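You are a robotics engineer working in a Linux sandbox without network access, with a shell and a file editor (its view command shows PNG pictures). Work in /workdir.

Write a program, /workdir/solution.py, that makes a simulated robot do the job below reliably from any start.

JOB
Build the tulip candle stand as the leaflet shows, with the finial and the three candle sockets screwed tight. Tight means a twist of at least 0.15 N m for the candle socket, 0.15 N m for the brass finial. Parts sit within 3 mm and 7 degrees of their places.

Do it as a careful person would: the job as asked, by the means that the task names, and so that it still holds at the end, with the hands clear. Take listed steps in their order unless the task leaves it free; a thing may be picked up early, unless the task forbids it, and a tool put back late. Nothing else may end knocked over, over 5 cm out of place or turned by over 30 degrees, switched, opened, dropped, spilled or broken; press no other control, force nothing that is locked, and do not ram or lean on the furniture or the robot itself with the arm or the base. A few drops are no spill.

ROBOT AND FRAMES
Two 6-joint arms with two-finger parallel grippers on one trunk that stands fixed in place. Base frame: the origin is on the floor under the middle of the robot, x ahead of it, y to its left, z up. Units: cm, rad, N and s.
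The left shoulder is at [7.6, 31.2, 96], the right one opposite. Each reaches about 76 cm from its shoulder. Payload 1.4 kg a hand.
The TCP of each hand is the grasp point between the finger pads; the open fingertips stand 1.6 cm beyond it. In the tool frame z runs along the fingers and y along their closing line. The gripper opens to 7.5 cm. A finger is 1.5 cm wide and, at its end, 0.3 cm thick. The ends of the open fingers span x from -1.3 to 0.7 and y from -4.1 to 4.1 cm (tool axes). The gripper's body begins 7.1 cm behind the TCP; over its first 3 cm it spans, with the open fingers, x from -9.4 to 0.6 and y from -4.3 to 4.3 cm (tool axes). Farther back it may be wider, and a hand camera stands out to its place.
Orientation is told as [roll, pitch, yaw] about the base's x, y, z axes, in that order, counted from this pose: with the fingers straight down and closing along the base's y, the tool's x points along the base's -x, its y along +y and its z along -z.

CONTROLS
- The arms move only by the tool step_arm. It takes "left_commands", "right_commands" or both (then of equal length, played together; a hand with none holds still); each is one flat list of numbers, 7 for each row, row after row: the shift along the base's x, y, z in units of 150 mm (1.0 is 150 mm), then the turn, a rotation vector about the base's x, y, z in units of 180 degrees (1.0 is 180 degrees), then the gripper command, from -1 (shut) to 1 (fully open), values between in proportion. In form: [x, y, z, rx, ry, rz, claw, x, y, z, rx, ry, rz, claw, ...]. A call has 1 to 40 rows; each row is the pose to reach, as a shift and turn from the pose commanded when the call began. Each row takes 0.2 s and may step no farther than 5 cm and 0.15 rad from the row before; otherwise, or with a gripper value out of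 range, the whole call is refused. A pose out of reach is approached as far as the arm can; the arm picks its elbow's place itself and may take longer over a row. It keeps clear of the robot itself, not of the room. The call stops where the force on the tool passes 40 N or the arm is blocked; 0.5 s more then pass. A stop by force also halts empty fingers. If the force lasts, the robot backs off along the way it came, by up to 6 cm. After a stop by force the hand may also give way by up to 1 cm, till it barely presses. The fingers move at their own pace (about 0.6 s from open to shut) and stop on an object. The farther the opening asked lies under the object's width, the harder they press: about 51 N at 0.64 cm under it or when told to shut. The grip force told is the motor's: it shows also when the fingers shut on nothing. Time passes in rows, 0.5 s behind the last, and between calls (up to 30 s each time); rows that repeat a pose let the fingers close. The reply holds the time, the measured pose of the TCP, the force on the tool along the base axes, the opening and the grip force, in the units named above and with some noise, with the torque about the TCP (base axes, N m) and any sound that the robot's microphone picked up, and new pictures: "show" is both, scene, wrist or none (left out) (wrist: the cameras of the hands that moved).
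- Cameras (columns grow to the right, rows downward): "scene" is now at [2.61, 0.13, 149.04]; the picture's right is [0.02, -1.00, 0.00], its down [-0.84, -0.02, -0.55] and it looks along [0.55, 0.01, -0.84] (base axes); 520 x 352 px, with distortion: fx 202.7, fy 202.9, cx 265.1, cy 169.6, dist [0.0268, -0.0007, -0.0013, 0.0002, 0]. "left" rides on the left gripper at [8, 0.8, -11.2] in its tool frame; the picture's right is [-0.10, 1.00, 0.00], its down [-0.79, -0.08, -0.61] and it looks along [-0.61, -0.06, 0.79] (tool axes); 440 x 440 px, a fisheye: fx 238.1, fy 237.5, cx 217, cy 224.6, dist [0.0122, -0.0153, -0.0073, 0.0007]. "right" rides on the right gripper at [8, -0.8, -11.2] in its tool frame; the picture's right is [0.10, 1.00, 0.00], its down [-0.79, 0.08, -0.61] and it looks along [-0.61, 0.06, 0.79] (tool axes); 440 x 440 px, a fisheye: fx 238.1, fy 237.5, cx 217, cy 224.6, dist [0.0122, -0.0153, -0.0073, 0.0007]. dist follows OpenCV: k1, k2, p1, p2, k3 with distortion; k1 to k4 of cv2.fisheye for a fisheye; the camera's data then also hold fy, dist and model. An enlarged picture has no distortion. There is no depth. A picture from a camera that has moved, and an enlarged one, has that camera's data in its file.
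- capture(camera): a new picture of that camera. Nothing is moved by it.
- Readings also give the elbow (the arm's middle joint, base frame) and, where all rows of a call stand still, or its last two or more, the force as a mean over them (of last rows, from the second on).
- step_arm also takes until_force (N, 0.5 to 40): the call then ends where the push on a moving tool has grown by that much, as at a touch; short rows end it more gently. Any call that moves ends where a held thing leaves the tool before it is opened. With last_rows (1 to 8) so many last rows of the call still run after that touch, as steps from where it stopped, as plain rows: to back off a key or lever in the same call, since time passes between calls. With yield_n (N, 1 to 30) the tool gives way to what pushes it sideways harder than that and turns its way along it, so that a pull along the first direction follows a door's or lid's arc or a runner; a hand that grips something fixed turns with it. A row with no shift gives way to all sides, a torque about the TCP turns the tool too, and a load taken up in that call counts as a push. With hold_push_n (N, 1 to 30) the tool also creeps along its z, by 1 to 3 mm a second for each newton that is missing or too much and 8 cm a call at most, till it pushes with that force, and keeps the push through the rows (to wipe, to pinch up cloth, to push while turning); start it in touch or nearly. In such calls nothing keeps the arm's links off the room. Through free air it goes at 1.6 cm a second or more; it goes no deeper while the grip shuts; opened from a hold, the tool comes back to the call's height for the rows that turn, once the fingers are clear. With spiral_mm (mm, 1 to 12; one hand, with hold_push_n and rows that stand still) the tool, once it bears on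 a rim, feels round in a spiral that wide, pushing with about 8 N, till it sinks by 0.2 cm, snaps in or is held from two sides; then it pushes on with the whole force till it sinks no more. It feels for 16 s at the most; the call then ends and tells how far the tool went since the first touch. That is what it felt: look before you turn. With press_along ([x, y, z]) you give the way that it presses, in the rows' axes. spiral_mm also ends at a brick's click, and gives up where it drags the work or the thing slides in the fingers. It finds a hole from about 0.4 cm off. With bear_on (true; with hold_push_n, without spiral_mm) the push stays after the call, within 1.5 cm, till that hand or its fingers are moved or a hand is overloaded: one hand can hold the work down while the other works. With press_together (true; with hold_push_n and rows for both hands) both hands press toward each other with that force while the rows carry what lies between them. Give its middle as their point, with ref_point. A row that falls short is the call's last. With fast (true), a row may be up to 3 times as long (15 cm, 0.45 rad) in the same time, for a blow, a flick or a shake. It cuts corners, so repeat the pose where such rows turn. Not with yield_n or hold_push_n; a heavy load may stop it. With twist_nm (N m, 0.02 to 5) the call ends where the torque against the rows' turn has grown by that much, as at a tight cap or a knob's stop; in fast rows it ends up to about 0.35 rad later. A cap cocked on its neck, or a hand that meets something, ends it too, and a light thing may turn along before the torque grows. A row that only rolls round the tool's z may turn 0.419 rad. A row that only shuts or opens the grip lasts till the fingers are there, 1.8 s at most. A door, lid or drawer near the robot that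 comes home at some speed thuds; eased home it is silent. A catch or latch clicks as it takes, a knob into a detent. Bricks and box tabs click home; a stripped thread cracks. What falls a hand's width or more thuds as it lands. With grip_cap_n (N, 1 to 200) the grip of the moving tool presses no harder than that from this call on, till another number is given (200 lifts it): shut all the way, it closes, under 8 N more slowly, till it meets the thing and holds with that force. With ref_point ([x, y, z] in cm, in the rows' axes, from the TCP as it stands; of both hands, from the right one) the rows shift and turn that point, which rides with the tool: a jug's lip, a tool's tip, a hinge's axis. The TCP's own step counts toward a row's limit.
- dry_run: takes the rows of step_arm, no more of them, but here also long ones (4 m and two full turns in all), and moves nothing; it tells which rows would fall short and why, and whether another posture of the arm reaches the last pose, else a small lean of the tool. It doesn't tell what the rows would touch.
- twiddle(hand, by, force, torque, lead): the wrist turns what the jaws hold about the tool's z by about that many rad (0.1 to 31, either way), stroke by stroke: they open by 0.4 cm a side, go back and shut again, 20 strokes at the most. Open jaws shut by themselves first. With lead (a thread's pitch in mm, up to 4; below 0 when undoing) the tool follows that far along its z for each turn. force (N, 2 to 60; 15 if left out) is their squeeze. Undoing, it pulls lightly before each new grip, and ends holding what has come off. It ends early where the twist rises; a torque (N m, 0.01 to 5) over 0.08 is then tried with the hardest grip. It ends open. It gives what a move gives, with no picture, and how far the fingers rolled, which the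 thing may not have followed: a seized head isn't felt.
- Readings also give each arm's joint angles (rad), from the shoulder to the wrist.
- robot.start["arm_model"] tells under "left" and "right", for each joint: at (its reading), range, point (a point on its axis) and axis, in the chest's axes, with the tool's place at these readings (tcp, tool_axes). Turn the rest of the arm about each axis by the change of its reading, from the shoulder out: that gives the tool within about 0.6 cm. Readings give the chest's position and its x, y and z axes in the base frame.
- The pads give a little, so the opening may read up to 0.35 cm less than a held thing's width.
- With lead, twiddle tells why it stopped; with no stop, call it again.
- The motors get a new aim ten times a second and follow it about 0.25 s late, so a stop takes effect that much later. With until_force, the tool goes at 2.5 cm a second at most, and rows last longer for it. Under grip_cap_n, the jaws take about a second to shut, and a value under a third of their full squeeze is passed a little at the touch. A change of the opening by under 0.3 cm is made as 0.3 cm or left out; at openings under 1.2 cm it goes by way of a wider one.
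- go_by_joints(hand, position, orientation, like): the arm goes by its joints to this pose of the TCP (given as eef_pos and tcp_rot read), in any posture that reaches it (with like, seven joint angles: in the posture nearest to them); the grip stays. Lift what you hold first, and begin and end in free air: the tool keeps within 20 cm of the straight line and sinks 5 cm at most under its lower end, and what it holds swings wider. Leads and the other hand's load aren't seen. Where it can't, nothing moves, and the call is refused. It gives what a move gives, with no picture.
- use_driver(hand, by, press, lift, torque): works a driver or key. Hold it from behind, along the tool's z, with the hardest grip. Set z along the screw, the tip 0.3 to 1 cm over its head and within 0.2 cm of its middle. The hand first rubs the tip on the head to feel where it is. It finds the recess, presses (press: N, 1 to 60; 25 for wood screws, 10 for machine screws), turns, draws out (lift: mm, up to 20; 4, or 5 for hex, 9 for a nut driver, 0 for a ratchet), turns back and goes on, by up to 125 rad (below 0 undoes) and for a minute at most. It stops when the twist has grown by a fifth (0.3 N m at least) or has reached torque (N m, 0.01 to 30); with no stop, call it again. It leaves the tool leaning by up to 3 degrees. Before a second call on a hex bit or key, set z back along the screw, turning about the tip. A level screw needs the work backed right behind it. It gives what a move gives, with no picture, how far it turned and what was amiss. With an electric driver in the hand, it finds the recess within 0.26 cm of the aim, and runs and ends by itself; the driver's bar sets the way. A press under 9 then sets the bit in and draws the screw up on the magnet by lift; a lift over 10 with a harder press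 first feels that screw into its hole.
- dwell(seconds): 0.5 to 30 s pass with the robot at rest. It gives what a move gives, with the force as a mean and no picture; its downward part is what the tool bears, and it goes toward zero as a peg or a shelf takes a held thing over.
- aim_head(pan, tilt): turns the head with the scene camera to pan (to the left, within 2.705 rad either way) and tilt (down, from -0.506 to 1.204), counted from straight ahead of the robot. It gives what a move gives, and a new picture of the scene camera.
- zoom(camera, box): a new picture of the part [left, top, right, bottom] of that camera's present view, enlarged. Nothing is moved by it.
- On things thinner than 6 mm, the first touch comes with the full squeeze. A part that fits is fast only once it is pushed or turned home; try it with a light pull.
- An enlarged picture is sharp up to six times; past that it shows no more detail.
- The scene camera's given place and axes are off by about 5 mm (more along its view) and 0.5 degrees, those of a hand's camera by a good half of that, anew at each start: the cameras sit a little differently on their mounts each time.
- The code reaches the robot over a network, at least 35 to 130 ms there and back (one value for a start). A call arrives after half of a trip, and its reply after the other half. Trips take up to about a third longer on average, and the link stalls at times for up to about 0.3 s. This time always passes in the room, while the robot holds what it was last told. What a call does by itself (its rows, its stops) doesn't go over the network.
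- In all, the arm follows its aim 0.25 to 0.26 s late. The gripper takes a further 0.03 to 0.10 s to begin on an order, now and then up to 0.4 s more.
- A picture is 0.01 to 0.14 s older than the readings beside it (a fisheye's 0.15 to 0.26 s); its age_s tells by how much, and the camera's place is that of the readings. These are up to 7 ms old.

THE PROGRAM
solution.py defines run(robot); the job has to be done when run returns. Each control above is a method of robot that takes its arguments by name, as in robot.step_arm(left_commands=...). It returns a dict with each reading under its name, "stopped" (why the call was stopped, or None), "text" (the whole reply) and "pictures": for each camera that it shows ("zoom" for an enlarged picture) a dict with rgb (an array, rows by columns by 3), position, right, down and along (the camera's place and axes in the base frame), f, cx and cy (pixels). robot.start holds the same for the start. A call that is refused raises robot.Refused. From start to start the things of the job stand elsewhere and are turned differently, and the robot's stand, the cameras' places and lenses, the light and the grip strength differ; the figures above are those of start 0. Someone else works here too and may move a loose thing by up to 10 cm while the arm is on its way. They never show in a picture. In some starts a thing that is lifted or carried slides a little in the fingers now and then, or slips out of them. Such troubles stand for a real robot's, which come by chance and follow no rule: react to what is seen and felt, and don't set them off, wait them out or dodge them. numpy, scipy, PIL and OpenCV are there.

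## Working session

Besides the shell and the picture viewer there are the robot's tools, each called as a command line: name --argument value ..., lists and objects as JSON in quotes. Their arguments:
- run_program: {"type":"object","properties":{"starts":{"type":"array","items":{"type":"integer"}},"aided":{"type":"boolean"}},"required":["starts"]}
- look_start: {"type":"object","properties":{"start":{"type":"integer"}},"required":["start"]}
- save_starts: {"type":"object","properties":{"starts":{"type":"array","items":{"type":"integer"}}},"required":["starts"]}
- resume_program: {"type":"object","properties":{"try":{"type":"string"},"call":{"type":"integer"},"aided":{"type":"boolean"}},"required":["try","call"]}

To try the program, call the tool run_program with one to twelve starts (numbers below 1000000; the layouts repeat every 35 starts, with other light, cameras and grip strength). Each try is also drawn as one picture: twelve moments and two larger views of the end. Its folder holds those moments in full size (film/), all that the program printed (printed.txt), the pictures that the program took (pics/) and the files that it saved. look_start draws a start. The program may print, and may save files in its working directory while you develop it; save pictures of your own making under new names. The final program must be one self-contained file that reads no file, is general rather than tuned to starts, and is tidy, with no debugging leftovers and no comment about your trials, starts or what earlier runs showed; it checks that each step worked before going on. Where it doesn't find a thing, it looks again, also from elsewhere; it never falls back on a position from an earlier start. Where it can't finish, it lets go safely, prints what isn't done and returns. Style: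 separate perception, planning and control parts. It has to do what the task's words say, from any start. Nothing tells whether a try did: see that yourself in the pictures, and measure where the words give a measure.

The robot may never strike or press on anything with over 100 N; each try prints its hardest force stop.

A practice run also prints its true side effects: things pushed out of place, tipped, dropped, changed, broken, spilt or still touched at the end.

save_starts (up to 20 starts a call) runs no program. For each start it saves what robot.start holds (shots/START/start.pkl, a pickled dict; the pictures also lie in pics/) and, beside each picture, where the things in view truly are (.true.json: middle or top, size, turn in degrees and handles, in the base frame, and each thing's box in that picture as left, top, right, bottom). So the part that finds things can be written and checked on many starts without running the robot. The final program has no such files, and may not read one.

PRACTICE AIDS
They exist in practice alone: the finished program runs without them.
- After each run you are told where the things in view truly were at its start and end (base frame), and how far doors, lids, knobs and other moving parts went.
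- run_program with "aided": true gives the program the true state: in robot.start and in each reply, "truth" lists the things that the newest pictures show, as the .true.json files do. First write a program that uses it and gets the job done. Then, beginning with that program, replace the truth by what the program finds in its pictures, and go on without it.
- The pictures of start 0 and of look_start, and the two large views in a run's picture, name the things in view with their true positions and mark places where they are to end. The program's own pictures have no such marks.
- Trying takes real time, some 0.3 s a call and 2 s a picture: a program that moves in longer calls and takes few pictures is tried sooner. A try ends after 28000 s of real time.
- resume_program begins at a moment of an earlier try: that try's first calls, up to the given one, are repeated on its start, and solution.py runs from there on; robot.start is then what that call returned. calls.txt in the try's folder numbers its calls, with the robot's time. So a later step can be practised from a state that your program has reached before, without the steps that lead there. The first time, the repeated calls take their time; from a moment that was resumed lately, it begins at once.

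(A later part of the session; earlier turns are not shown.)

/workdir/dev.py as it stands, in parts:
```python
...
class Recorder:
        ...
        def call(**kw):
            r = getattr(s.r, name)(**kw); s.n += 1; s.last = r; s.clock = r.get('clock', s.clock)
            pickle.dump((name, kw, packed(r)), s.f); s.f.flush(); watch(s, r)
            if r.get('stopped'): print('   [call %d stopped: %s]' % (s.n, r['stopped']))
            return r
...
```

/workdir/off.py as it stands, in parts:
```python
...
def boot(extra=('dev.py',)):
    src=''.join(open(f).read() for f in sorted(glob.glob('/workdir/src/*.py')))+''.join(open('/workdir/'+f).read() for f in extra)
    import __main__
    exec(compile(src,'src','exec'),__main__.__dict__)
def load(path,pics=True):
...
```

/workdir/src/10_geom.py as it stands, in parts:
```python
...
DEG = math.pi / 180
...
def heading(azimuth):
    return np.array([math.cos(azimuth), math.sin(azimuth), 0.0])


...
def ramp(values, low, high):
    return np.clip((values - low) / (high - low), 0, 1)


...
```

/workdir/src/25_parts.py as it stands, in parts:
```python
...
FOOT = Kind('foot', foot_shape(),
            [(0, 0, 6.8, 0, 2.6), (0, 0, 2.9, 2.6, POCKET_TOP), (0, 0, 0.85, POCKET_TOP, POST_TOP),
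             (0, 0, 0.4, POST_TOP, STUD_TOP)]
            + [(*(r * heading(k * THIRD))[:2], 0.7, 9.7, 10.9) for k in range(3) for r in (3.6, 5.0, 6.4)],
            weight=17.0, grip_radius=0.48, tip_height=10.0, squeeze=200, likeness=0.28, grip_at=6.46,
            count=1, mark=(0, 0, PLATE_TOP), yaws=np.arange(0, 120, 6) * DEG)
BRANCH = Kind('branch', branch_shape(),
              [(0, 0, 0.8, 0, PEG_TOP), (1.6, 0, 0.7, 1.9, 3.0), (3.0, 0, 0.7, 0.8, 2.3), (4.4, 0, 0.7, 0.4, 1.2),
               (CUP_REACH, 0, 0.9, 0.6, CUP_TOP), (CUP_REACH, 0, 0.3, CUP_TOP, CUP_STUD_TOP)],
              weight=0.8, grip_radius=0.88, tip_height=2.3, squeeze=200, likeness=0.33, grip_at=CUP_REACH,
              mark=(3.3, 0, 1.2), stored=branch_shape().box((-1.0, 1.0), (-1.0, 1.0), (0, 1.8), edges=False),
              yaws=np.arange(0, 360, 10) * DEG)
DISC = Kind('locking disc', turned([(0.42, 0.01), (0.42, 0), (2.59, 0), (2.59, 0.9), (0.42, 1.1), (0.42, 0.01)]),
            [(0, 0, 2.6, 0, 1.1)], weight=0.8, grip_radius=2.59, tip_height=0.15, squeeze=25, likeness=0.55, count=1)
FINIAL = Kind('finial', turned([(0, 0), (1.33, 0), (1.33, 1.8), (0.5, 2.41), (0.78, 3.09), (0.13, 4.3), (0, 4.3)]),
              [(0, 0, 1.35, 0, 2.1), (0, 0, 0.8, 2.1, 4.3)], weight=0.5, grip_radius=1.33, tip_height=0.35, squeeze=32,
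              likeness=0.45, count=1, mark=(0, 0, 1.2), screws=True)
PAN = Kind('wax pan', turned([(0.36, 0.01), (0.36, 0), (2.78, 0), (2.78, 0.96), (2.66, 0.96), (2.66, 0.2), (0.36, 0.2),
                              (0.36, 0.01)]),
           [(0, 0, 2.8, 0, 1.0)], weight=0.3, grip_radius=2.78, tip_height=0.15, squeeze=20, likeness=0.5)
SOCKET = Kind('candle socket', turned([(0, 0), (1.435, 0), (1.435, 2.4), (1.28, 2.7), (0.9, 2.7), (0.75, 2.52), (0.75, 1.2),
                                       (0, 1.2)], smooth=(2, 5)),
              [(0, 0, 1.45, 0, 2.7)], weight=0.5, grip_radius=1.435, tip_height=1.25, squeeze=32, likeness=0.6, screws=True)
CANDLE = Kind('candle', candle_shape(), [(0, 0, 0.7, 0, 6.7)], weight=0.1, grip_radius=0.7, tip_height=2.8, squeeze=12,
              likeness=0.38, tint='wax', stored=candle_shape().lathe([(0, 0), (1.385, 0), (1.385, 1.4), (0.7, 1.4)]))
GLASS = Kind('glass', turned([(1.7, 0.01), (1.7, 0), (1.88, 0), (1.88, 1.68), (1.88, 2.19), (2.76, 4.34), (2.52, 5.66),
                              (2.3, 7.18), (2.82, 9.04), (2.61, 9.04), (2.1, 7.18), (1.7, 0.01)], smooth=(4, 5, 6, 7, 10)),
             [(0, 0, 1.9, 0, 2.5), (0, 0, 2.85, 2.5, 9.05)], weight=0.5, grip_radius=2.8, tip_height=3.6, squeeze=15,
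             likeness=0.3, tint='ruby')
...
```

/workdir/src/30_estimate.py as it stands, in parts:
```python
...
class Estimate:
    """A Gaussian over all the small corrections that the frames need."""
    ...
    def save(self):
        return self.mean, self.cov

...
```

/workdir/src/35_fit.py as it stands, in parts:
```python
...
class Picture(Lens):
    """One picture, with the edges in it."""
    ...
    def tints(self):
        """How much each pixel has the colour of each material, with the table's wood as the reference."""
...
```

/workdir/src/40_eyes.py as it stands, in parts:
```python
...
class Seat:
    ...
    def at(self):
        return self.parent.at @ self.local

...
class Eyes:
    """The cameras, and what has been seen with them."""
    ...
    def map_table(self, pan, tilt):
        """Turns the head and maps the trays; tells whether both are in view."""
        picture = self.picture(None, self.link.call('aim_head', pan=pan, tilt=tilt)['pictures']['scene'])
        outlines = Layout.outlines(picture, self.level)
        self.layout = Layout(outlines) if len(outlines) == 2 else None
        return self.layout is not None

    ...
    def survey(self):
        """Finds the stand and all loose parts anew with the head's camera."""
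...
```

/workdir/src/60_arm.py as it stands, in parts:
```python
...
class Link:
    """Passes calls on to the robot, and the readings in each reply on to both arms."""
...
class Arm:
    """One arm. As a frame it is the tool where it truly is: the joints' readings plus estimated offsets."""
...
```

```bash
cd /workdir; cat src/20_shape*; ls runs/017_start1 | head -20; ls shots/1 shots/1/pics
```

```text
# =====================================================================================
# Perception: shapes, with the edges that they show and the sight lines that they block
# =====================================================================================

class Shape:
    """A rigid body made of turned surfaces and convex blocks."""

    def __init__(self, spacing=0.15, error=0.03):
        self.spacing, self.error = spacing, error
        self.cones = []
        self.blocks = []
        self.creases = []
        self.flanks = []
        self.reach, self.packed = 0.0, None

    def lathe(self, profile, at=None, smooth=(), silent=(), colour=0):
        """A surface turned about z from (radius, height) points, with the material on their left.

        Corners listed in smooth show an edge only as an outline; faces listed in silent show none.
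        """
        at = np.eye(4) if at is None else at
        profile = np.asarray(profile, float)
        self.reach = max(self.reach, np.linalg.norm(at[:3, 3]) + np.linalg.norm(profile, axis=1).max())
        step = unit(np.diff(profile, axis=0))
        normals = np.c_[step[:, 1], -step[:, 0]]
        for i, ((r0, z0), (r1, z1)) in enumerate(zip(profile[:-1], profile[1:])):
            self.cones.append(np.r_[at[:3, 3], at[:3, 2], r0, z0, r1, z1])
            if abs(z1 - z0) > 0.1 and normals[i, 0] > 0 and i not in silent:
                count = max(1, round(math.hypot(r1 - r0, z1 - z0) / self.spacing))
                for t in (np.arange(count) + 0.5) / count:
                    self.flanks.append(np.r_[at[:3, 3], at[:3, 2], r0 + t * (r1 - r0), z0 + t * (z1 - z0),
                                             normals[i], colour])
        for i in range(1, len(profile) - 1):
            radius, height = profile[i]
            if radius < 0.05 or (i in silent and i - 1 in silent):
                continue
            count = max(12, round(2 * math.pi * radius / self.spacing))
            angle = np.arange(count) * 2 * math.pi / count
            out = np.outer(np.cos(angle), at[:3, 0]) + np.outer(np.sin(angle), at[:3, 1])
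            up = at[:3, 2]
            self.creases.append(np.c_[at[:3, 3] + radius * out + height * up, np.cross(up, out),
                                      normals[i - 1, 0] * out + normals[i - 1, 1] * up,
                                      normals[i, 0] * out + normals[i, 1] * up,
                                      np.full(count, i not in smooth), np.full(count, colour)])
        return self

    def tube(self, path, radius):
        """A bent rod through the given points."""
        path = np.asarray(path, float)
        for a, b in zip(path[:-1], path[1:]):
            self.lathe([(radius, 0), (radius, np.linalg.norm(b - a))], pose(a, turn_between(Z, unit(b - a))))
        return self

    def block(self, corners, at=None, edges=True, colour=0):
        """A convex block from its corners."""
        corners = np.asarray(corners, float) if at is None else apply(at, corners)
        self.reach = max(self.reach, np.linalg.norm(corners, axis=1).max())
        planes = ConvexHull(corners).equations
        _, first = np.unique(np.round(planes, 4) + 0.0, axis=0, return_index=True)
        planes = planes[np.sort(first)]
        self.blocks.append(planes)
        if edges:
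            on = np.abs(corners @ planes[:, :3].T + planes[:, 3]) < 1e-3
            for i in range(len(corners)):
                for j in range(i):
                    faces = np.flatnonzero(on[i] & on[j])
                    if len(faces) == 2:
                        self.edge(corners[i], corners[j], *planes[faces, :3], colour=colour)
        return self

    def box(self, x, y, z, at=None, edges=True, colour=0):
        return self.block([(a, b, c) for a in x for b in y for c in z], at, edges, colour)

    def edge(self, a, b, normal_a, normal_b, colour=0, crease=True):
        """A straight edge between two faces; unless it is a crease it shows only as an outline."""
        count = max(1, round(np.linalg.norm(b - a) / self.spacing))
        t = (np.arange(count) + 0.5) / count
        self.creases.append(np.c_[a + np.outer(t, b - a),
                                  np.tile(np.r_[unit(b - a), normal_a, normal_b, crease, colour], (count, 1))])
        return self

    def pack(self):
        if self.packed is None:
            most = max([len(b) for b in self.blocks], default=1)
            blocks = np.array([np.vstack([b] + [b[:1]] * (most - len(b))) for b in self.blocks]).reshape(-1, most, 4)
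            creases = np.vstack(self.creases) if self.creases else np.zeros((0, 14))
            self.packed = np.array(self.cones).reshape(-1, 10), blocks, creases, np.array(self.flanks).reshape(-1, 11)
        return self.packed

    def edges(self, eye):
        """Edge points as seen from eye: place, tangent, outward normal, is outline, can show, colour."""
        _, _, creases, flanks = self.pack()
        view = unit(eye - creases[:, :3])
        facing_a, facing_b = (np.sum(view * creases[:, k:k + 3], axis=1) for k in (6, 9))
        outline = facing_a * facing_b < 0
        shows = outline | ((creases[:, 12] > 0) & (facing_a > 0) & (facing_b > 0))
        parts = [(creases[:, :3], creases[:, 3:6], unit(creases[:, 6:9] + creases[:, 9:12]), outline, shows,
                  creases[:, 13])]
        origin, axis = flanks[:, :3], flanks[:, 3:6]
        radius, height, n_out, n_up = (flanks[:, k, None] for k in range(6, 10))
        eye_up = np.sum((eye - origin) * axis, axis=1, keepdims=True)
        across = eye - origin - eye_up * axis
        distance = np.maximum(np.linalg.norm(across, axis=1, keepdims=True), 1e-9)
        cosine = (radius - n_up / n_out * (eye_up - height)) / distance
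        exists = np.abs(cosine[:, 0]) < 0.98
        cosine = np.clip(cosine, -1, 1)
        for side in (1, -1):
            out = (cosine * across + side * np.sqrt(1 - cosine ** 2) * np.cross(axis, across)) / distance
            parts.append((origin + radius * out + height * axis, n_out * axis - n_up * out,
                          n_out * out + n_up * axis, exists, exists, flanks[:, 10]))
        return [np.concatenate(column) for column in zip(*parts)]

    def hides(self, eye, points):
        """Which of the points this shape hides from eye."""
        cones, blocks, _, _ = self.pack()
        rays = points - eye
        hidden = np.zeros(len(points), bool)
        nearest = eye + rays * np.clip(-rays @ eye / np.sum(rays * rays, axis=1), 0, 1)[:, None]
        if not np.any(np.linalg.norm(nearest, axis=1) < self.reach):
            return hidden
        with np.errstate(divide='ignore', invalid='ignore'):
            if len(cones):
                offset, axis = eye - cones[:, :3], cones[:, 3:6]
                r0, z0, r1, z1 = cones[:, 6:].T
                eye_up, ray_up = np.sum(offset * axis, axis=1), rays @ axis.T
                aa = np.sum(rays * rays, axis=1)[:, None] - ray_up ** 2
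                ab = rays @ offset.T - ray_up * eye_up
                bb = np.sum(offset * offset, axis=1) - eye_up ** 2
                flat = np.abs(z1 - z0) < 1e-3
                t = (z0 - eye_up) / ray_up
                square = aa * t * t + 2 * ab * t + bb
                hit = flat & (t > 0) & (t < 1) & ((square - r0 ** 2) * (square - r1 ** 2) < 0)
                slope = (r1 - r0) / np.where(flat, 1, z1 - z0)
                base = r0 + slope * (eye_up - z0)
                a, b, c = aa - (slope * ray_up) ** 2, ab - base * slope * ray_up, bb - base ** 2
                root = np.sqrt(b * b - a * c)
                for t in ((root - b) / a, (-root - b) / a):
                    height = eye_up + t * ray_up
                    hit |= ~flat & (t > 0) & (t < 1) & ((height - z0) * (height - z1) < 0)
                hidden |= hit.any(axis=1)
            if len(blocks):
                rate = np.einsum('bfk,nk->nbf', blocks[:, :, :3], rays)
                t = -(blocks[:, :, :3] @ eye + blocks[:, :, 3]) / rate
                enters = np.where(rate < 0, t, 0).max(axis=2)
                leaves = np.where(rate >= 0, t, 1).min(axis=2)
                hidden |= (enters < np.minimum(leaves, 1)).any(axis=1)
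        return hidden

Pick: correct laterally at hover first, then go straight down, check force; fit neighbours too (013_start2 hit the cup by a diagonal move). off.py = offline harness (boot(), load()).
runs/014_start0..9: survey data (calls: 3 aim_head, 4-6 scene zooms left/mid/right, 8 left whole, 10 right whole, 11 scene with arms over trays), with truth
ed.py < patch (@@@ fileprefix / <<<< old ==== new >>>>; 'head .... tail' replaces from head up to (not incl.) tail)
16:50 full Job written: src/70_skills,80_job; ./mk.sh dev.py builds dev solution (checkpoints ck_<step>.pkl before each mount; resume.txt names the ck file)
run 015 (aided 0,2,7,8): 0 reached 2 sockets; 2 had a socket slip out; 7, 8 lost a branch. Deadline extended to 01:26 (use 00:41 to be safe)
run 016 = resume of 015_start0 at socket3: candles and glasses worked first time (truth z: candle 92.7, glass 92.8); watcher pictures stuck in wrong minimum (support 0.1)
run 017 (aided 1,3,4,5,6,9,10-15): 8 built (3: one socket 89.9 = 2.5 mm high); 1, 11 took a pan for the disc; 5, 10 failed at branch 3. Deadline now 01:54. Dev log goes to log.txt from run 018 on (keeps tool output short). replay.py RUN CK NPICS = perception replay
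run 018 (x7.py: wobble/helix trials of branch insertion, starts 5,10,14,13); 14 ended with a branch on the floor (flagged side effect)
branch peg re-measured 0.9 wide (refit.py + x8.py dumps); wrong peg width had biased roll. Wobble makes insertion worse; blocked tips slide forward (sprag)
calls.txt
ck_branch1.pkl
ck_branch2.pkl
ck_branch3.pkl
ck_disc1.pkl
f001.jpg
f002.jpg
f003.jpg
f004.jpg
f005.jpg
f006.jpg
f007.jpg
f008.jpg
f009.jpg
f010.jpg
f011.jpg
f012.jpg
f013.jpg
f014.jpg
f015.jpg
shots/1:
pics
start.pkl

shots/1/pics:
000_left.json
000_left.png
000_left.true.json
000_right.json
000_right.png
000_right.true.json
000_scene.json
000_scene.png
000_scene.true.json
```

```bash
cd /workdir; cat off.py; cat a7.py | head -50; grep -h "clasp" runs/017_*/log.txt runs/017_*/printed.txt 2>/dev/null | awk '{print $3, $5}' | sort | uniq -c | sort -k3,3n -k2,2n | awk '{printf "%s:%s(x%s) ", $3,$2,$1}'; ls runs/017_start1/*.txt
```

```text
"offline harness: execs a run's solution (or the present sources) so that checkpoints can be loaded"
import glob,pickle,sys,numpy as np
def boot(extra=('dev.py',)):
    src=''.join(open(f).read() for f in sorted(glob.glob('/workdir/src/*.py')))+''.join(open('/workdir/'+f).read() for f in extra)
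    import __main__
    exec(compile(src,'src','exec'),__main__.__dict__)
def load(path,pics=True):
    f=open(path,'rb'); R=[]
    try:
        while 1: R.append(pickle.load(f))
    except (EOFError,pickle.UnpicklingError): pass
    import cv2
    for _,_,r in R:
        for p in (r.get('pictures') or {}).values():
            if isinstance(p['rgb'],bytes) and pics: p['rgb']=cv2.imdecode(np.frombuffer(p['rgb'],np.uint8),1)
    return R
from off import *; boot(('dev.py',))
import os,time; os.chdir('/workdir/v')
class Fake:
    Refused=ValueError
    def __init__(s,R): s.R=R; s.start=R[0][2]; s.z=[5,4,6]
    def go_by_joints(s,**k): return s.R[1 if k['hand']=='left' else 2][2]
    def aim_head(s,**k): return s.R[3][2]
    def zoom(s,**k): return s.R[s.z.pop(0)][2]
NAMES={'pan': PAN, 'candle': CANDLE, 'glass': GLASS, 'disc': DISC, 'socket': SOCKET, 'finial': FINIAL,'foot':FOOT,'branch':BRANCH}
def errs(eyes,T):
    out=[]
    for t in T:
        kind=NAMES.get(t['name'].split()[-1]); 
        if not kind: continue
        c=np.array(t['centre']); yaw=t['yaw']*DEG
        if kind is BRANCH: c=c-3.46*heading(yaw)
        
        ps=[p for p in eyes.parts if p.kind is kind]
        if not ps: out.append((kind.name,99,99,0)); continue
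        p=min(ps,key=lambda p:np.linalg.norm(p.at[:2,3]-c[:2]))
        out.append((kind.name,*(p.at[:2,3]-c[:2]), wrap(azimuth_of(p.at[:3,0])-yaw)/DEG if kind is BRANCH else wrap(azimuth_of(p.at[:3,0])-yaw-math.pi/2,THIRD)/DEG if kind is FOOT else 0))
    e=np.array([o[1:] for o in out]); med=np.median(e,0)
    return 'median %s worst %s'%(med[:2],[(o[0],np.array(o[1:])-med) for o in out if np.hypot(*(np.array(o[1:])-med)[:2])>0.6 or abs(o[3])>4])
for k in map(int,sys.argv[1:] or range(10)):
    R=load('/workdir/runs/014_start%d/rec.pkl'%k); est=Estimate(); link=Link(Fake(R)); arms=[Arm(link,s,est) for s in ('left','right')]
    eyes=Eyes(link,est,arms); link.call('go_by_joints',hand='right'); t=time.time()
    eyes.map_table(0,1); eyes.survey(); T=R[3][2]['truth']
    print(k,'%.1fs'%(time.time()-t),'lost',[p.kind for p in eyes.lost],errs(eyes,T))
    for arm,i in zip(arms,(8,10)):
        for a in arms: a.read(R[i-1][2])
        pic=eyes.picture(arm,R[i][2]['pictures'][arm.side]); t=time.time()
        eyes.fit([pic],[arm]+[p for p in eyes.loose if p.at[1,3]*arm.sign>eyes.foot.at[1,3]*arm.sign]); print('   %.1fs'%(time.time()-t),errs(eyes,T))
12:1.29(x3) 12:1.30(x1) 12:1.31(x1) 12:1.32(x6) 12:1.33(x9) 12:1.34(x3) 12:1.36(x1) 15:5.41(x1) 15:5.43(x1) 15:5.44(x3) 15:5.47(x4) 15:5.51(x4) 15:5.52(x4) 15:5.55(x3) 15:5.57(x3) 15:5.59(x1) 20:5.43(x1) 20:5.50(x1) 20:5.51(x2) 20:5.54(x5) 20:5.55(x2) 20:5.59(x6) 20:5.60(x4) 20:5.62(x3) 25:4.99(x1) 25:5.00(x1) 25:5.02(x1) 25:5.04(x1) 25:5.05(x1) 25:5.09(x1) 25:5.11(x1) 25:5.12(x1) 25:5.43(x1) 32:2.62(x3) 32:2.63(x2) 32:2.64(x2) 32:2.65(x1) 32:2.66(x1) 32:2.74(x2) 32:2.77(x2) 32:2.80(x1) 32:2.81(x2) 37:2.58(x3) 37:2.59(x4) 37:2.60(x2) 37:2.62(x4) 37:2.63(x1) 37:2.64(x1) 37:2.66(x1) 37:2.69(x1) 37:2.70(x1) 37:2.72(x1) 37:2.74(x1) 37:2.77(x2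) 37:2.81(x3) 37:2.83(x1) 37:2.84(x2) 42:2.64(x2) 42:2.77(x3) 42:2.81(x3) 42:2.82(x1) 42:2.83(x2) 42:2.84(x1) 47:2.64(x1) 47:2.77(x1) 52:2.72(x1) 52:2.75(x1) 52:2.77(x1) 52:2.80(x1) 200:0.96(x7) 200:0.97(x5) 200:0.99(x3) 200:1.66(x2) 200:1.67(x5) 200:1.68(x16) 200:1.69(x11) 200:1.70(x2) 200:1.71(x1) runs/017_start1/calls.txt
runs/017_start1/printed.txt
```

```bash
cd /workdir; cat > a9.py <<'EOF'
"survey test on recorded runs: kinds at true places"
from off import *; boot(('dev.py',))
import os,time; os.chdir('/workdir/v')
def head(path,n=8):
    f=open(path,'rb'); R=[pickle.load(f) for _ in range(n)]
    for _,_,r in R:
        for p in (r.get('pictures') or {}).values():
            if isinstance(p['rgb'],bytes): p['rgb']=cv2.imdecode(np.frombuffer(p['rgb'],np.uint8),1)
    return R
class Fake:
    Refused=ValueError
    def __init__(s,R,z): s.R=R; s.start=R[0][2]; s.z=z
    def go_by_joints(s,**k): return s.R[1 if k['hand']=='left' else 2][2]
    def aim_head(s,**k): return s.R[3][2]
    def zoom(s,**k): return s.R[s.z.pop(0)][2]
NAMES={'pan': PAN, 'candle': CANDLE, 'glass': GLASS, 'disc': DISC, 'socket': SOCKET, 'finial': FINIAL,'foot':FOOT,'branch':BRANCH}
ALL=[]; _search=search
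def search(*a,**k):
    m=_search(*a,**k); ALL.extend(m); return m
Eyes.fit=_run
for run in sys.argv[1:]:
    R=head('/workdir/runs/%s/rec.pkl'%run); est=Estimate(); link=Link(Fake(R,[5,4,6] if run.startswith('014') else [4,5,6])); arms=[Arm(link,s,est) for s in ('left','right')]
    eyes=Eyes(link,est,arms); link.call('go_by_joints',hand='right'); t=time.time(); ALL.clear()
    eyes.map_table(0,1); eyes.survey(); T={}
    for r in R:
        for th in r[2].get('truth',[]): T[(th['name'],round(th['centre'][0]/3),round(th['centre'][1]/3))]=th
    out=[]
    for th in T.values():
        kind=NAMES.get(th['name'].split()[-1])
        if not kind: continue
        c=np.array(th['centre'])
        if kind is BRANCH: c=c-3.46*heading(th['yaw']*DEG)
        p=min(eyes.parts,key=lambda p:np.linalg.norm(p.at[:2,3]-c[:2]))
        if p.kind is not kind or np.linalg.norm(p.at[:2,3]-c[:2])>2.2: out.append('WRONG %s->%s %.1f'%(kind,p.kind,np.linalg.norm(p.at[:2,3]-c[:2])))
        if kind in (PAN,DISC,SOCKET,FINIAL):
            ks=(PAN,DISC) if kind in (PAN,DISC) else (SOCKET,FINIAL)
            out.append('%s %s'%(kind.name.split()[-1][:3],'/'.join('%.2f'%max([m.score for m in ALL if m.kind is k and np.linalg.norm(m.at[:2,3]-c[:2])<2]+[0]) for k in ks)))
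    print(run,'%.0fs'%(time.time()-t),'lost',[p.kind for p in eyes.lost],'; '.join(sorted(out)))
EOF
(python a9.py 017_start1 017_start11 017_start3 017_start4 017_start5 017_start6 017_start9 017_start10 > /tmp/a.txt 2>&1 &  python a9.py 017_start12 017_start13 017_start14 017_start15 015_start0 015_start2 015_start7 015_start8 > /tmp/b.txt 2>&1; wait); cat /tmp/a.txt /tmp/b.txt
```

```text
    survey lost [wax pan, locking disc] foot [46.3 -9.7 74.1]
017_start1 14s lost [wax pan, locking disc] WRONG locking disc->wax pan 0.3; WRONG wax pan->candle socket 7.3; WRONG wax pan->candle socket 7.3; dis 0.54/0.00; pan 0.09/0.09; pan 0.36/0.37; pan 0.61/0.00; soc 0.76/0.00; soc 0.79/0.00
    survey lost [locking disc] foot [47.  -2.7 74. ]
017_start11 13s lost [locking disc] WRONG locking disc->wax pan 0.3; WRONG wax pan->candle socket 7.3; dis 0.53/0.00; pan 0.44/0.51; pan 0.67/0.00; pan 0.69/0.00; soc 0.81/0.00; soc 0.83/0.00
    survey lost [] foot [51.6  6.5 74. ]
017_start3 16s lost [] dis 0.49/0.97; pan 0.69/0.00; pan 0.72/0.00; pan 0.75/0.00; soc 0.90/0.00; soc 0.90/0.00
    survey lost [] foot [53.5  1.5 73.9]
017_start4 16s lost [] dis 0.48/1.00; pan 0.69/0.00; pan 0.74/0.00; pan 0.75/0.00; soc 0.80/0.00; soc 0.90/0.00
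    survey lost [] foot [48.6  2.4 74. ]
017_start5 16s lost [] dis 0.48/0.98; pan 0.64/0.00; pan 0.68/0.00; pan 0.72/0.00; soc 0.86/0.00; soc 0.86/0.00
    survey lost [] foot [52.9 16.2 73.9]
017_start6 15s lost [] dis 0.41/0.82; pan 0.67/0.00; pan 0.67/0.00; pan 0.71/0.00; soc 0.84/0.00; soc 0.87/0.00
    survey lost [] foot [49.2  6.6 73.9]
017_start9 10s lost [] dis 0.47/0.90; pan 0.74/0.00; pan 0.75/0.00; pan 0.79/0.00; soc 0.82/0.00; soc 0.89/0.00
    survey lost [] foot [55.8  9.5 74. ]
017_start10 12s lost [] dis 0.46/0.95; pan 0.62/0.00; pan 0.69/0.00; pan 0.70/0.00; soc 0.88/0.00; soc 0.90/0.00
    survey lost [] foot [49.8  2.2 74.1]
017_start12 17s lost [] dis 0.46/1.01; pan 0.71/0.00; pan 0.73/0.00; pan 0.73/0.00; soc 0.86/0.00; soc 0.91/0.00
    survey lost [] foot [53.1 14.5 74. ]
017_start13 17s lost [] dis 0.46/0.88; pan 0.66/0.00; pan 0.73/0.00; pan 0.80/0.00; soc 0.81/0.00; soc 0.83/0.00
    survey lost [] foot [53.9  1.1 73.9]
017_start14 15s lost [] dis 0.49/0.94; pan 0.64/0.00; pan 0.69/0.00; pan 0.75/0.00; soc 0.85/0.00; soc 0.86/0.00
    survey lost [] foot [53.5  2.4 73.9]
017_start15 16s lost [] dis 0.46/1.01; pan 0.63/0.00; pan 0.76/0.00; pan 0.79/0.00; soc 0.83/0.00; soc 0.89/0.00
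    survey lost [] foot [48.3  2.5 74. ]
015_start0 14s lost [] dis 0.46/0.89; pan 0.71/0.00; pan 0.73/0.00; pan 0.74/0.00; soc 0.88/0.00; soc 0.93/0.00
    survey lost [] foot [55.3 -0.5 73.8]
015_start2 13s lost [] dis 0.49/0.91; pan 0.60/0.00; pan 0.64/0.00; pan 0.70/0.00; soc 0.82/0.00; soc 0.88/0.00
    survey lost [] foot [42.1 -3.2 74. ]
015_start7 10s lost [] WRONG locking disc->wax pan 0.7; WRONG wax pan->locking disc 0.8; dis 0.54/0.00; pan 0.49/0.62; pan 0.65/0.00; pan 0.77/0.00; soc 0.79/0.00; soc 0.87/0.00
    survey lost [] foot [52.2 -0.1 74. ]
015_start8 12s lost [] dis 0.48/0.96; pan 0.69/0.00; pan 0.77/0.00; pan 0.81/0.00; soc 0.90/0.00; soc 0.93/0.00
```

```bash
cd /workdir; python - <<'EOF'
from PIL import Image
ims=[Image.open('runs/%s/f001.jpg'%r) for r in ('017_start1','017_start11','015_start7')]
print([i.size for i in ims])
w=max(i.size[0] for i in ims); h=sum(i.size[1] for i in ims)
o=Image.new('RGB',(w,h)); y=0
for i in ims: o.paste(i,(0,y)); y+=i.size[1]
o=o.resize((w*3//4,h*3//4)); o.save('v/m.png'); print(o.size)
EOF
```

```text
[(1560, 353), (1560, 353), (1560, 353)]
(1170, 794)
```

View /workdir/v/m.png

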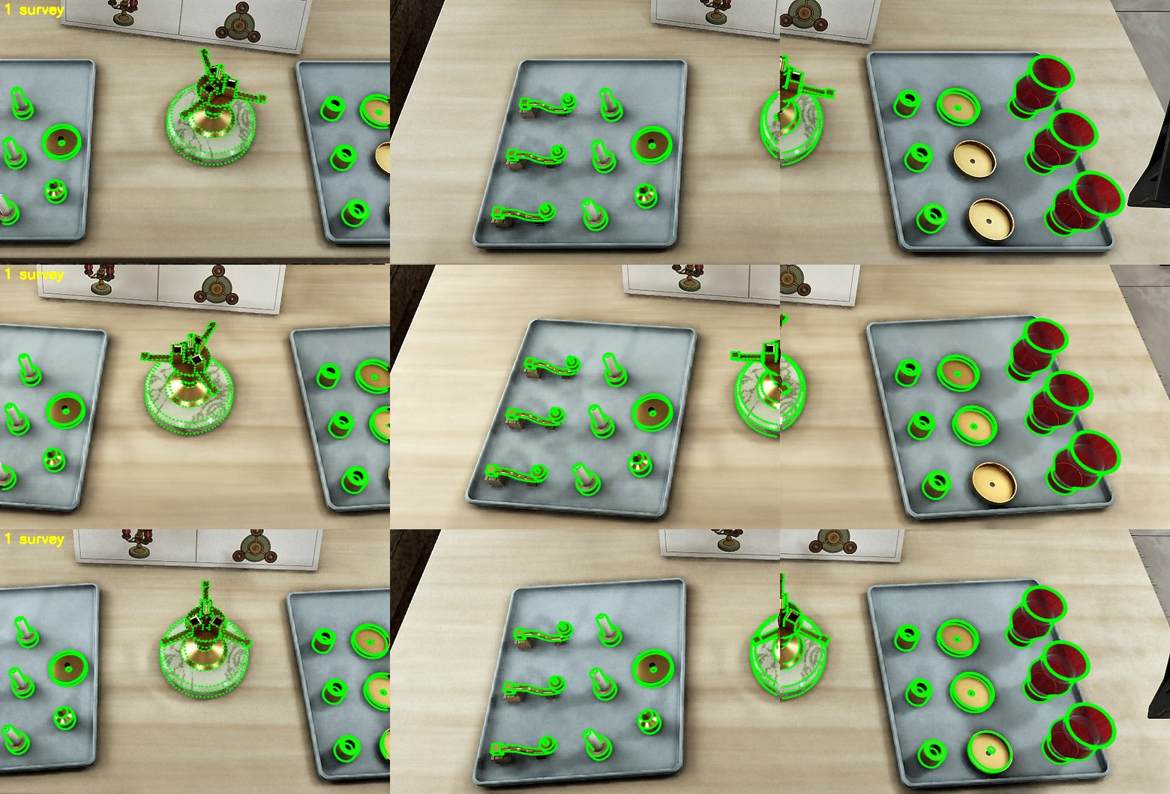

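```bash
cd /workdir; cat > /tmp/c.py <<'EOF'
import sys; sys.path.insert(0,'/workdir')
from off import *; boot(('dev.py',))
from PIL import Image
rows=[]
for run in ('017_start1','017_start11','015_start7'):
    f=open('/workdir/runs/%s/rec.pkl'%run,'rb'); R=[pickle.load(f) for _ in range(7)]
    p=R[6][2]['pictures']['zoom']; rgb=p['rgb']
    if isinstance(rgb,bytes): rgb=cv2.imdecode(np.frombuffer(rgb,np.uint8),1)
    red, green, blue = cv2.split(np.log(cv2.GaussianBlur(rgb.astype(np.float32), (0, 0), 0.7) + 10))
    light = green - np.percentile(green, 92); w=red-blue; ref=np.percentile(w[light > -0.35], 75); w=w-ref
    for xy in ((268,280),(285,300),(275,305),(255,205),(262,220),(240,135),(50,330),(300,30),(200,250)):
        print(run,xy,rgb[xy[1],xy[0]],'light %.2f warm %.2f g-b %.2f r-g %.2f'%(light[xy[1],xy[0]],w[xy[1],xy[0]],(green-blue)[xy[1],xy[0]],(red-green)[xy[1],xy[0]]))
    pic=Picture(dict(p,rgb=rgb),None)
    new=np.maximum(pic.tints['brass'],ramp(w+0.8*np.maximum(light,0),0.15,0.3)*(light>0))
    rows.append(np.hstack([rgb,*[np.dstack([(255*t).astype(np.uint8)]*3) for t in (pic.tints['brass'],new)]]))
Image.fromarray(np.vstack(rows)).resize((1040,706)).save('/workdir/v/m.png')
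EOF
python /tmp/c.py
```

```text
017_start1 (268, 280) [236 219 151] light 0.11 warm 0.21 g-b 0.35 r-g 0.07
017_start1 (285, 300) [237 226 165] light 0.15 warm 0.12 g-b 0.29 r-g 0.05
017_start1 (275, 305) [237 224 161] light 0.13 warm 0.16 g-b 0.32 r-g 0.06
017_start1 (255, 205) [228 209 139] light 0.07 warm 0.25 g-b 0.39 r-g 0.08
017_start1 (262, 220) [237 221 156] light 0.13 warm 0.17 g-b 0.32 r-g 0.06
017_start1 (240, 135) [194 166  93] light -0.15 warm 0.47 g-b 0.55 r-g 0.14
017_start1 (50, 330) [173 161 133] light -0.18 warm 0.03 g-b 0.18 r-g 0.07
017_start1 (300, 30) [184 177 150] light -0.09 warm -0.02 g-b 0.15 r-g 0.04
017_start1 (200, 250) [143 159 164] light -0.19 warm -0.34 g-b -0.03 r-g -0.10
017_start11 (268, 280) [238 210 125] light 0.02 warm 0.34 g-b 0.49 r-g 0.12
017_start11 (285, 300) [249 226 142] light 0.09 warm 0.26 g-b 0.44 r-g 0.09
017_start11 (275, 305) [238 211 126] light 0.03 warm 0.33 g-b 0.49 r-g 0.12
017_start11 (255, 205) [222 188 105] light -0.08 warm 0.43 g-b 0.55 r-g 0.16
017_start11 (262, 220) [233 203 118] light -0.02 warm 0.37 g-b 0.51 r-g 0.13
017_start11 (240, 135) [172 128  65] light -0.46 warm 0.62 g-b 0.62 r-g 0.28
017_start11 (50, 330) [185 166 131] light -0.20 warm 0.05 g-b 0.22 r-g 0.10
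017_start11 (300, 30) [206 191 159] light -0.06 warm -0.02 g-b 0.18 r-g 0.07
017_start11 (200, 250) [161 176 176] light -0.15 warm -0.36 g-b -0.00 r-g -0.08
015_start7 (268, 280) [220 191 113] light -0.09 warm 0.41 g-b 0.49 r-g 0.13
015_start7 (285, 300) [234 213 136] light 0.03 warm 0.30 g-b 0.42 r-g 0.09
015_start7 (275, 305) [230 206 129] light -0.00 warm 0.33 g-b 0.44 r-g 0.10
015_start7 (255, 205) [219 190 111] light -0.09 warm 0.43 g-b 0.51 r-g 0.13
015_start7 (262, 220) [227 206 128] light -0.01 warm 0.33 g-b 0.45 r-g 0.10
015_start7 (240, 135) [188 151  83] light -0.32 warm 0.56 g-b 0.56 r-g 0.21
015_start7 (50, 330) [181 170 140] light -0.19 warm 0.03 g-b 0.18 r-g 0.06
015_start7 (300, 30) [214 205 179] light -0.02 warm -0.05 g-b 0.13 r-g 0.04
015_start7 (200, 250) [152 169 173] light -0.20 warm -0.33 g-b -0.02 r-g -0.10
```

View /workdir/v/m.png

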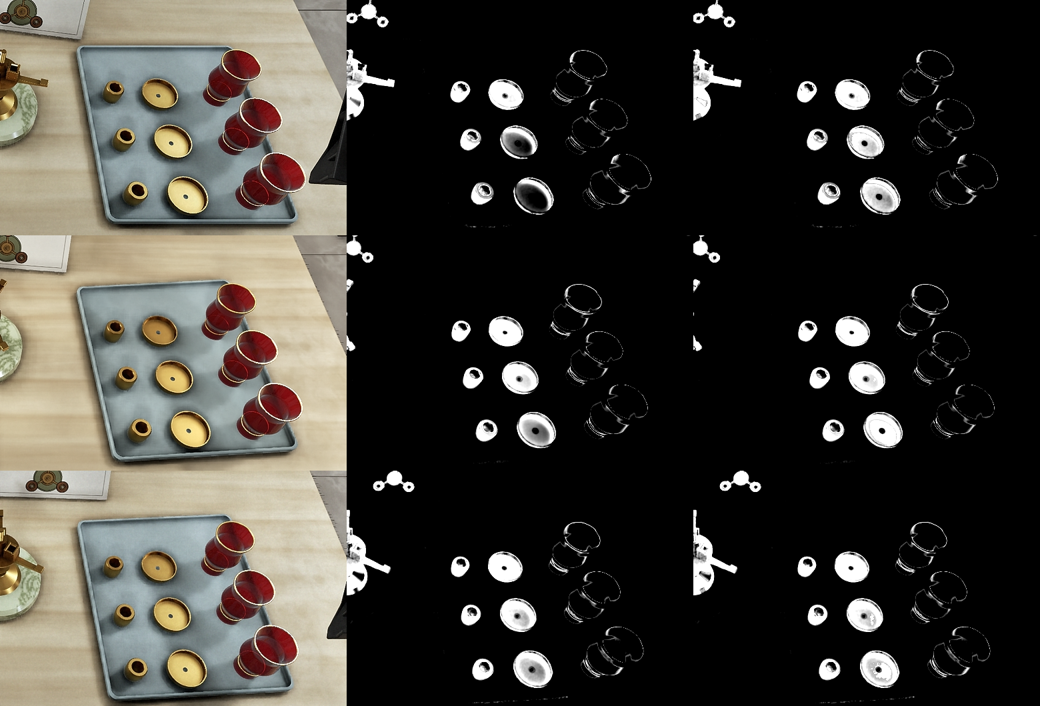

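```bash
cd /workdir; for s in 1 3 4 6 9 12 13 14 15; do echo "== $s: $(grep -E "^STEP (finial|socket)|turn (tight|slid)|clasp w 2\.[5-8]" runs/017_start$s/printed.txt | sed -E 's/STEP ([a-z0-9]+).*/\n \1:/; s/ *clasp w [0-9.]+ sq /q/; s/ *turn ([a-z]+) [0-9]+ deg T \[ *[-0-9.]+ +[-0-9.]+ +([-0-9.]+) *\].*/\1(\2)/' | tr '\n' ' ')"; done; grep -h "stopped" runs/017_start3/printed.txt | sed -E 's/call [0-9]+//' | cut -c1-200 | sort | uniq -c | sort -rn | head -5; python - <<'EOF'
import off
R=off.load('/workdir/runs/017_start3/rec.pkl',False)
for n,k,r in R:
    if r.get('stopped') and 'twist' in r['stopped']: print(r['text'][:700]); break
print([ (i,round(max(r.get('left_finger_force',0),r.get('right_finger_force',0)))) for i,(n,k,r) in enumerate(R) if k.get('grip_cap_n')])
EOF
```

```text
== 1: 
== 3:   finial1: q32 tight(-0.06) tight(-0.06) q37 slid(0.27) q42 tight(-0.07) q42 tight(-0.07)   socket1: q32 q37 q42 tight(-0.05) q42 tight(-0.04)   socket2: tight(-0.06) tight(0.)   socket3: tight(-0.01) tight(-0.05) 
== 4:   finial1: q32 tight(-0.05) slid(0.27) q37 tight(-0.04) q37 tight(-0.07)   socket1: q32 tight(-0.08) tight(0.02)   socket2: q37 tight(-0.14) q37 tight(-0.06)   socket3: tight(0.03) tight(-0.1) tight(0.) 
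== 6:   finial1: q32 tight(-0.06) slid(0.18) q37 tight(-0.07) q37 tight(-0.08)   socket1: q32 slid(0.19) q37 tight(-0.07) q37 tight(-0.05)   socket2: tight(-0.08) tight(-0.04)   socket3: tight(-0.03) tight(-0.06) 
== 9:   finial1: q32 slid(0.2) q37 tight(-0.06) q37 tight(-0.06)   socket1: q32 q37 tight(-0.03) q37 q42 tight(-0.06) q42 tight(-0.04)   socket2: tight(-0.08) tight(-0.04)   socket3: tight(-0.02) tight(0.04) tight(-0.02) 
== 12:   finial1: q32 tight(-0.06) slid(0.22) q37 tight(-0.04) q37 tight(0.02)   socket1: q32 q37 q42 q47 q52 tight(0.) q52 tight(-0.03)   socket2: tight(-0.09) tight(-0.03)   socket3: tight(-0.07) tight(-0.17) 
== 13:   finial1: q32 tight(0.) q37 tight(-0.04) q37 tight(-0.08)   socket1: q32 q37 q42 tight(-0.1) q42 tight(-0.05)   socket2: slid(0.19) q37 tight(0.03) q37 tight(-0.02)   socket3: tight(0.) tight(-0.08) tight(-0.08) 
== 14:   finial1: q32 tight(-0.01) tight(-0.04) tight(-0.05) slid(0.25) q37 tight(-0.01) q37 tight(-0.07)   socket1: q32 q37 q42 q47 slid(0.19) q52 tight(-0.08) q52 tight(-0.18)   socket2: tight(-0.04) tight(-0.02)   socket3: tight(-0.02) tight(-0.11) 
== 15:   finial1: q32 slid(0.24) q37 tight(-0.01) q37 tight(-0.09)   socket1: q32 tight(-0.06) tight(-0.15)   socket2: q37 q42 tight(-0.07) q42 tight(-0.05)   socket3: tight(-0.02) tight(0.) 
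      3    [ stopped: stopped in row 3 (left hand): the torque grew by the amount asked; the commanded pose is now the measured one]
      2    [ stopped: stopped in row 5 (right hand): the torque grew by the amount asked; the commanded pose is now the measured one]
      1    [ stopped: stopped in row 7 (right hand): the torque grew by the amount asked; the commanded pose is now the measured one]
      1    [ stopped: stopped in row 5 (left hand): the torque grew by the amount asked; the commanded pose is now the measured one]
      1    [ stopped: stopped in row 16 (left hand): the torque grew by the amount asked; the commanded pose is now the measured one]
[(31, 60), (47, 60), (179, 22), (213, 29), (353, 33), (360, 35), (388, 16), (492, 28), (557, 34), (563, 40), (583, 30), (626, 30), (742, 16), (830, 10)]
```

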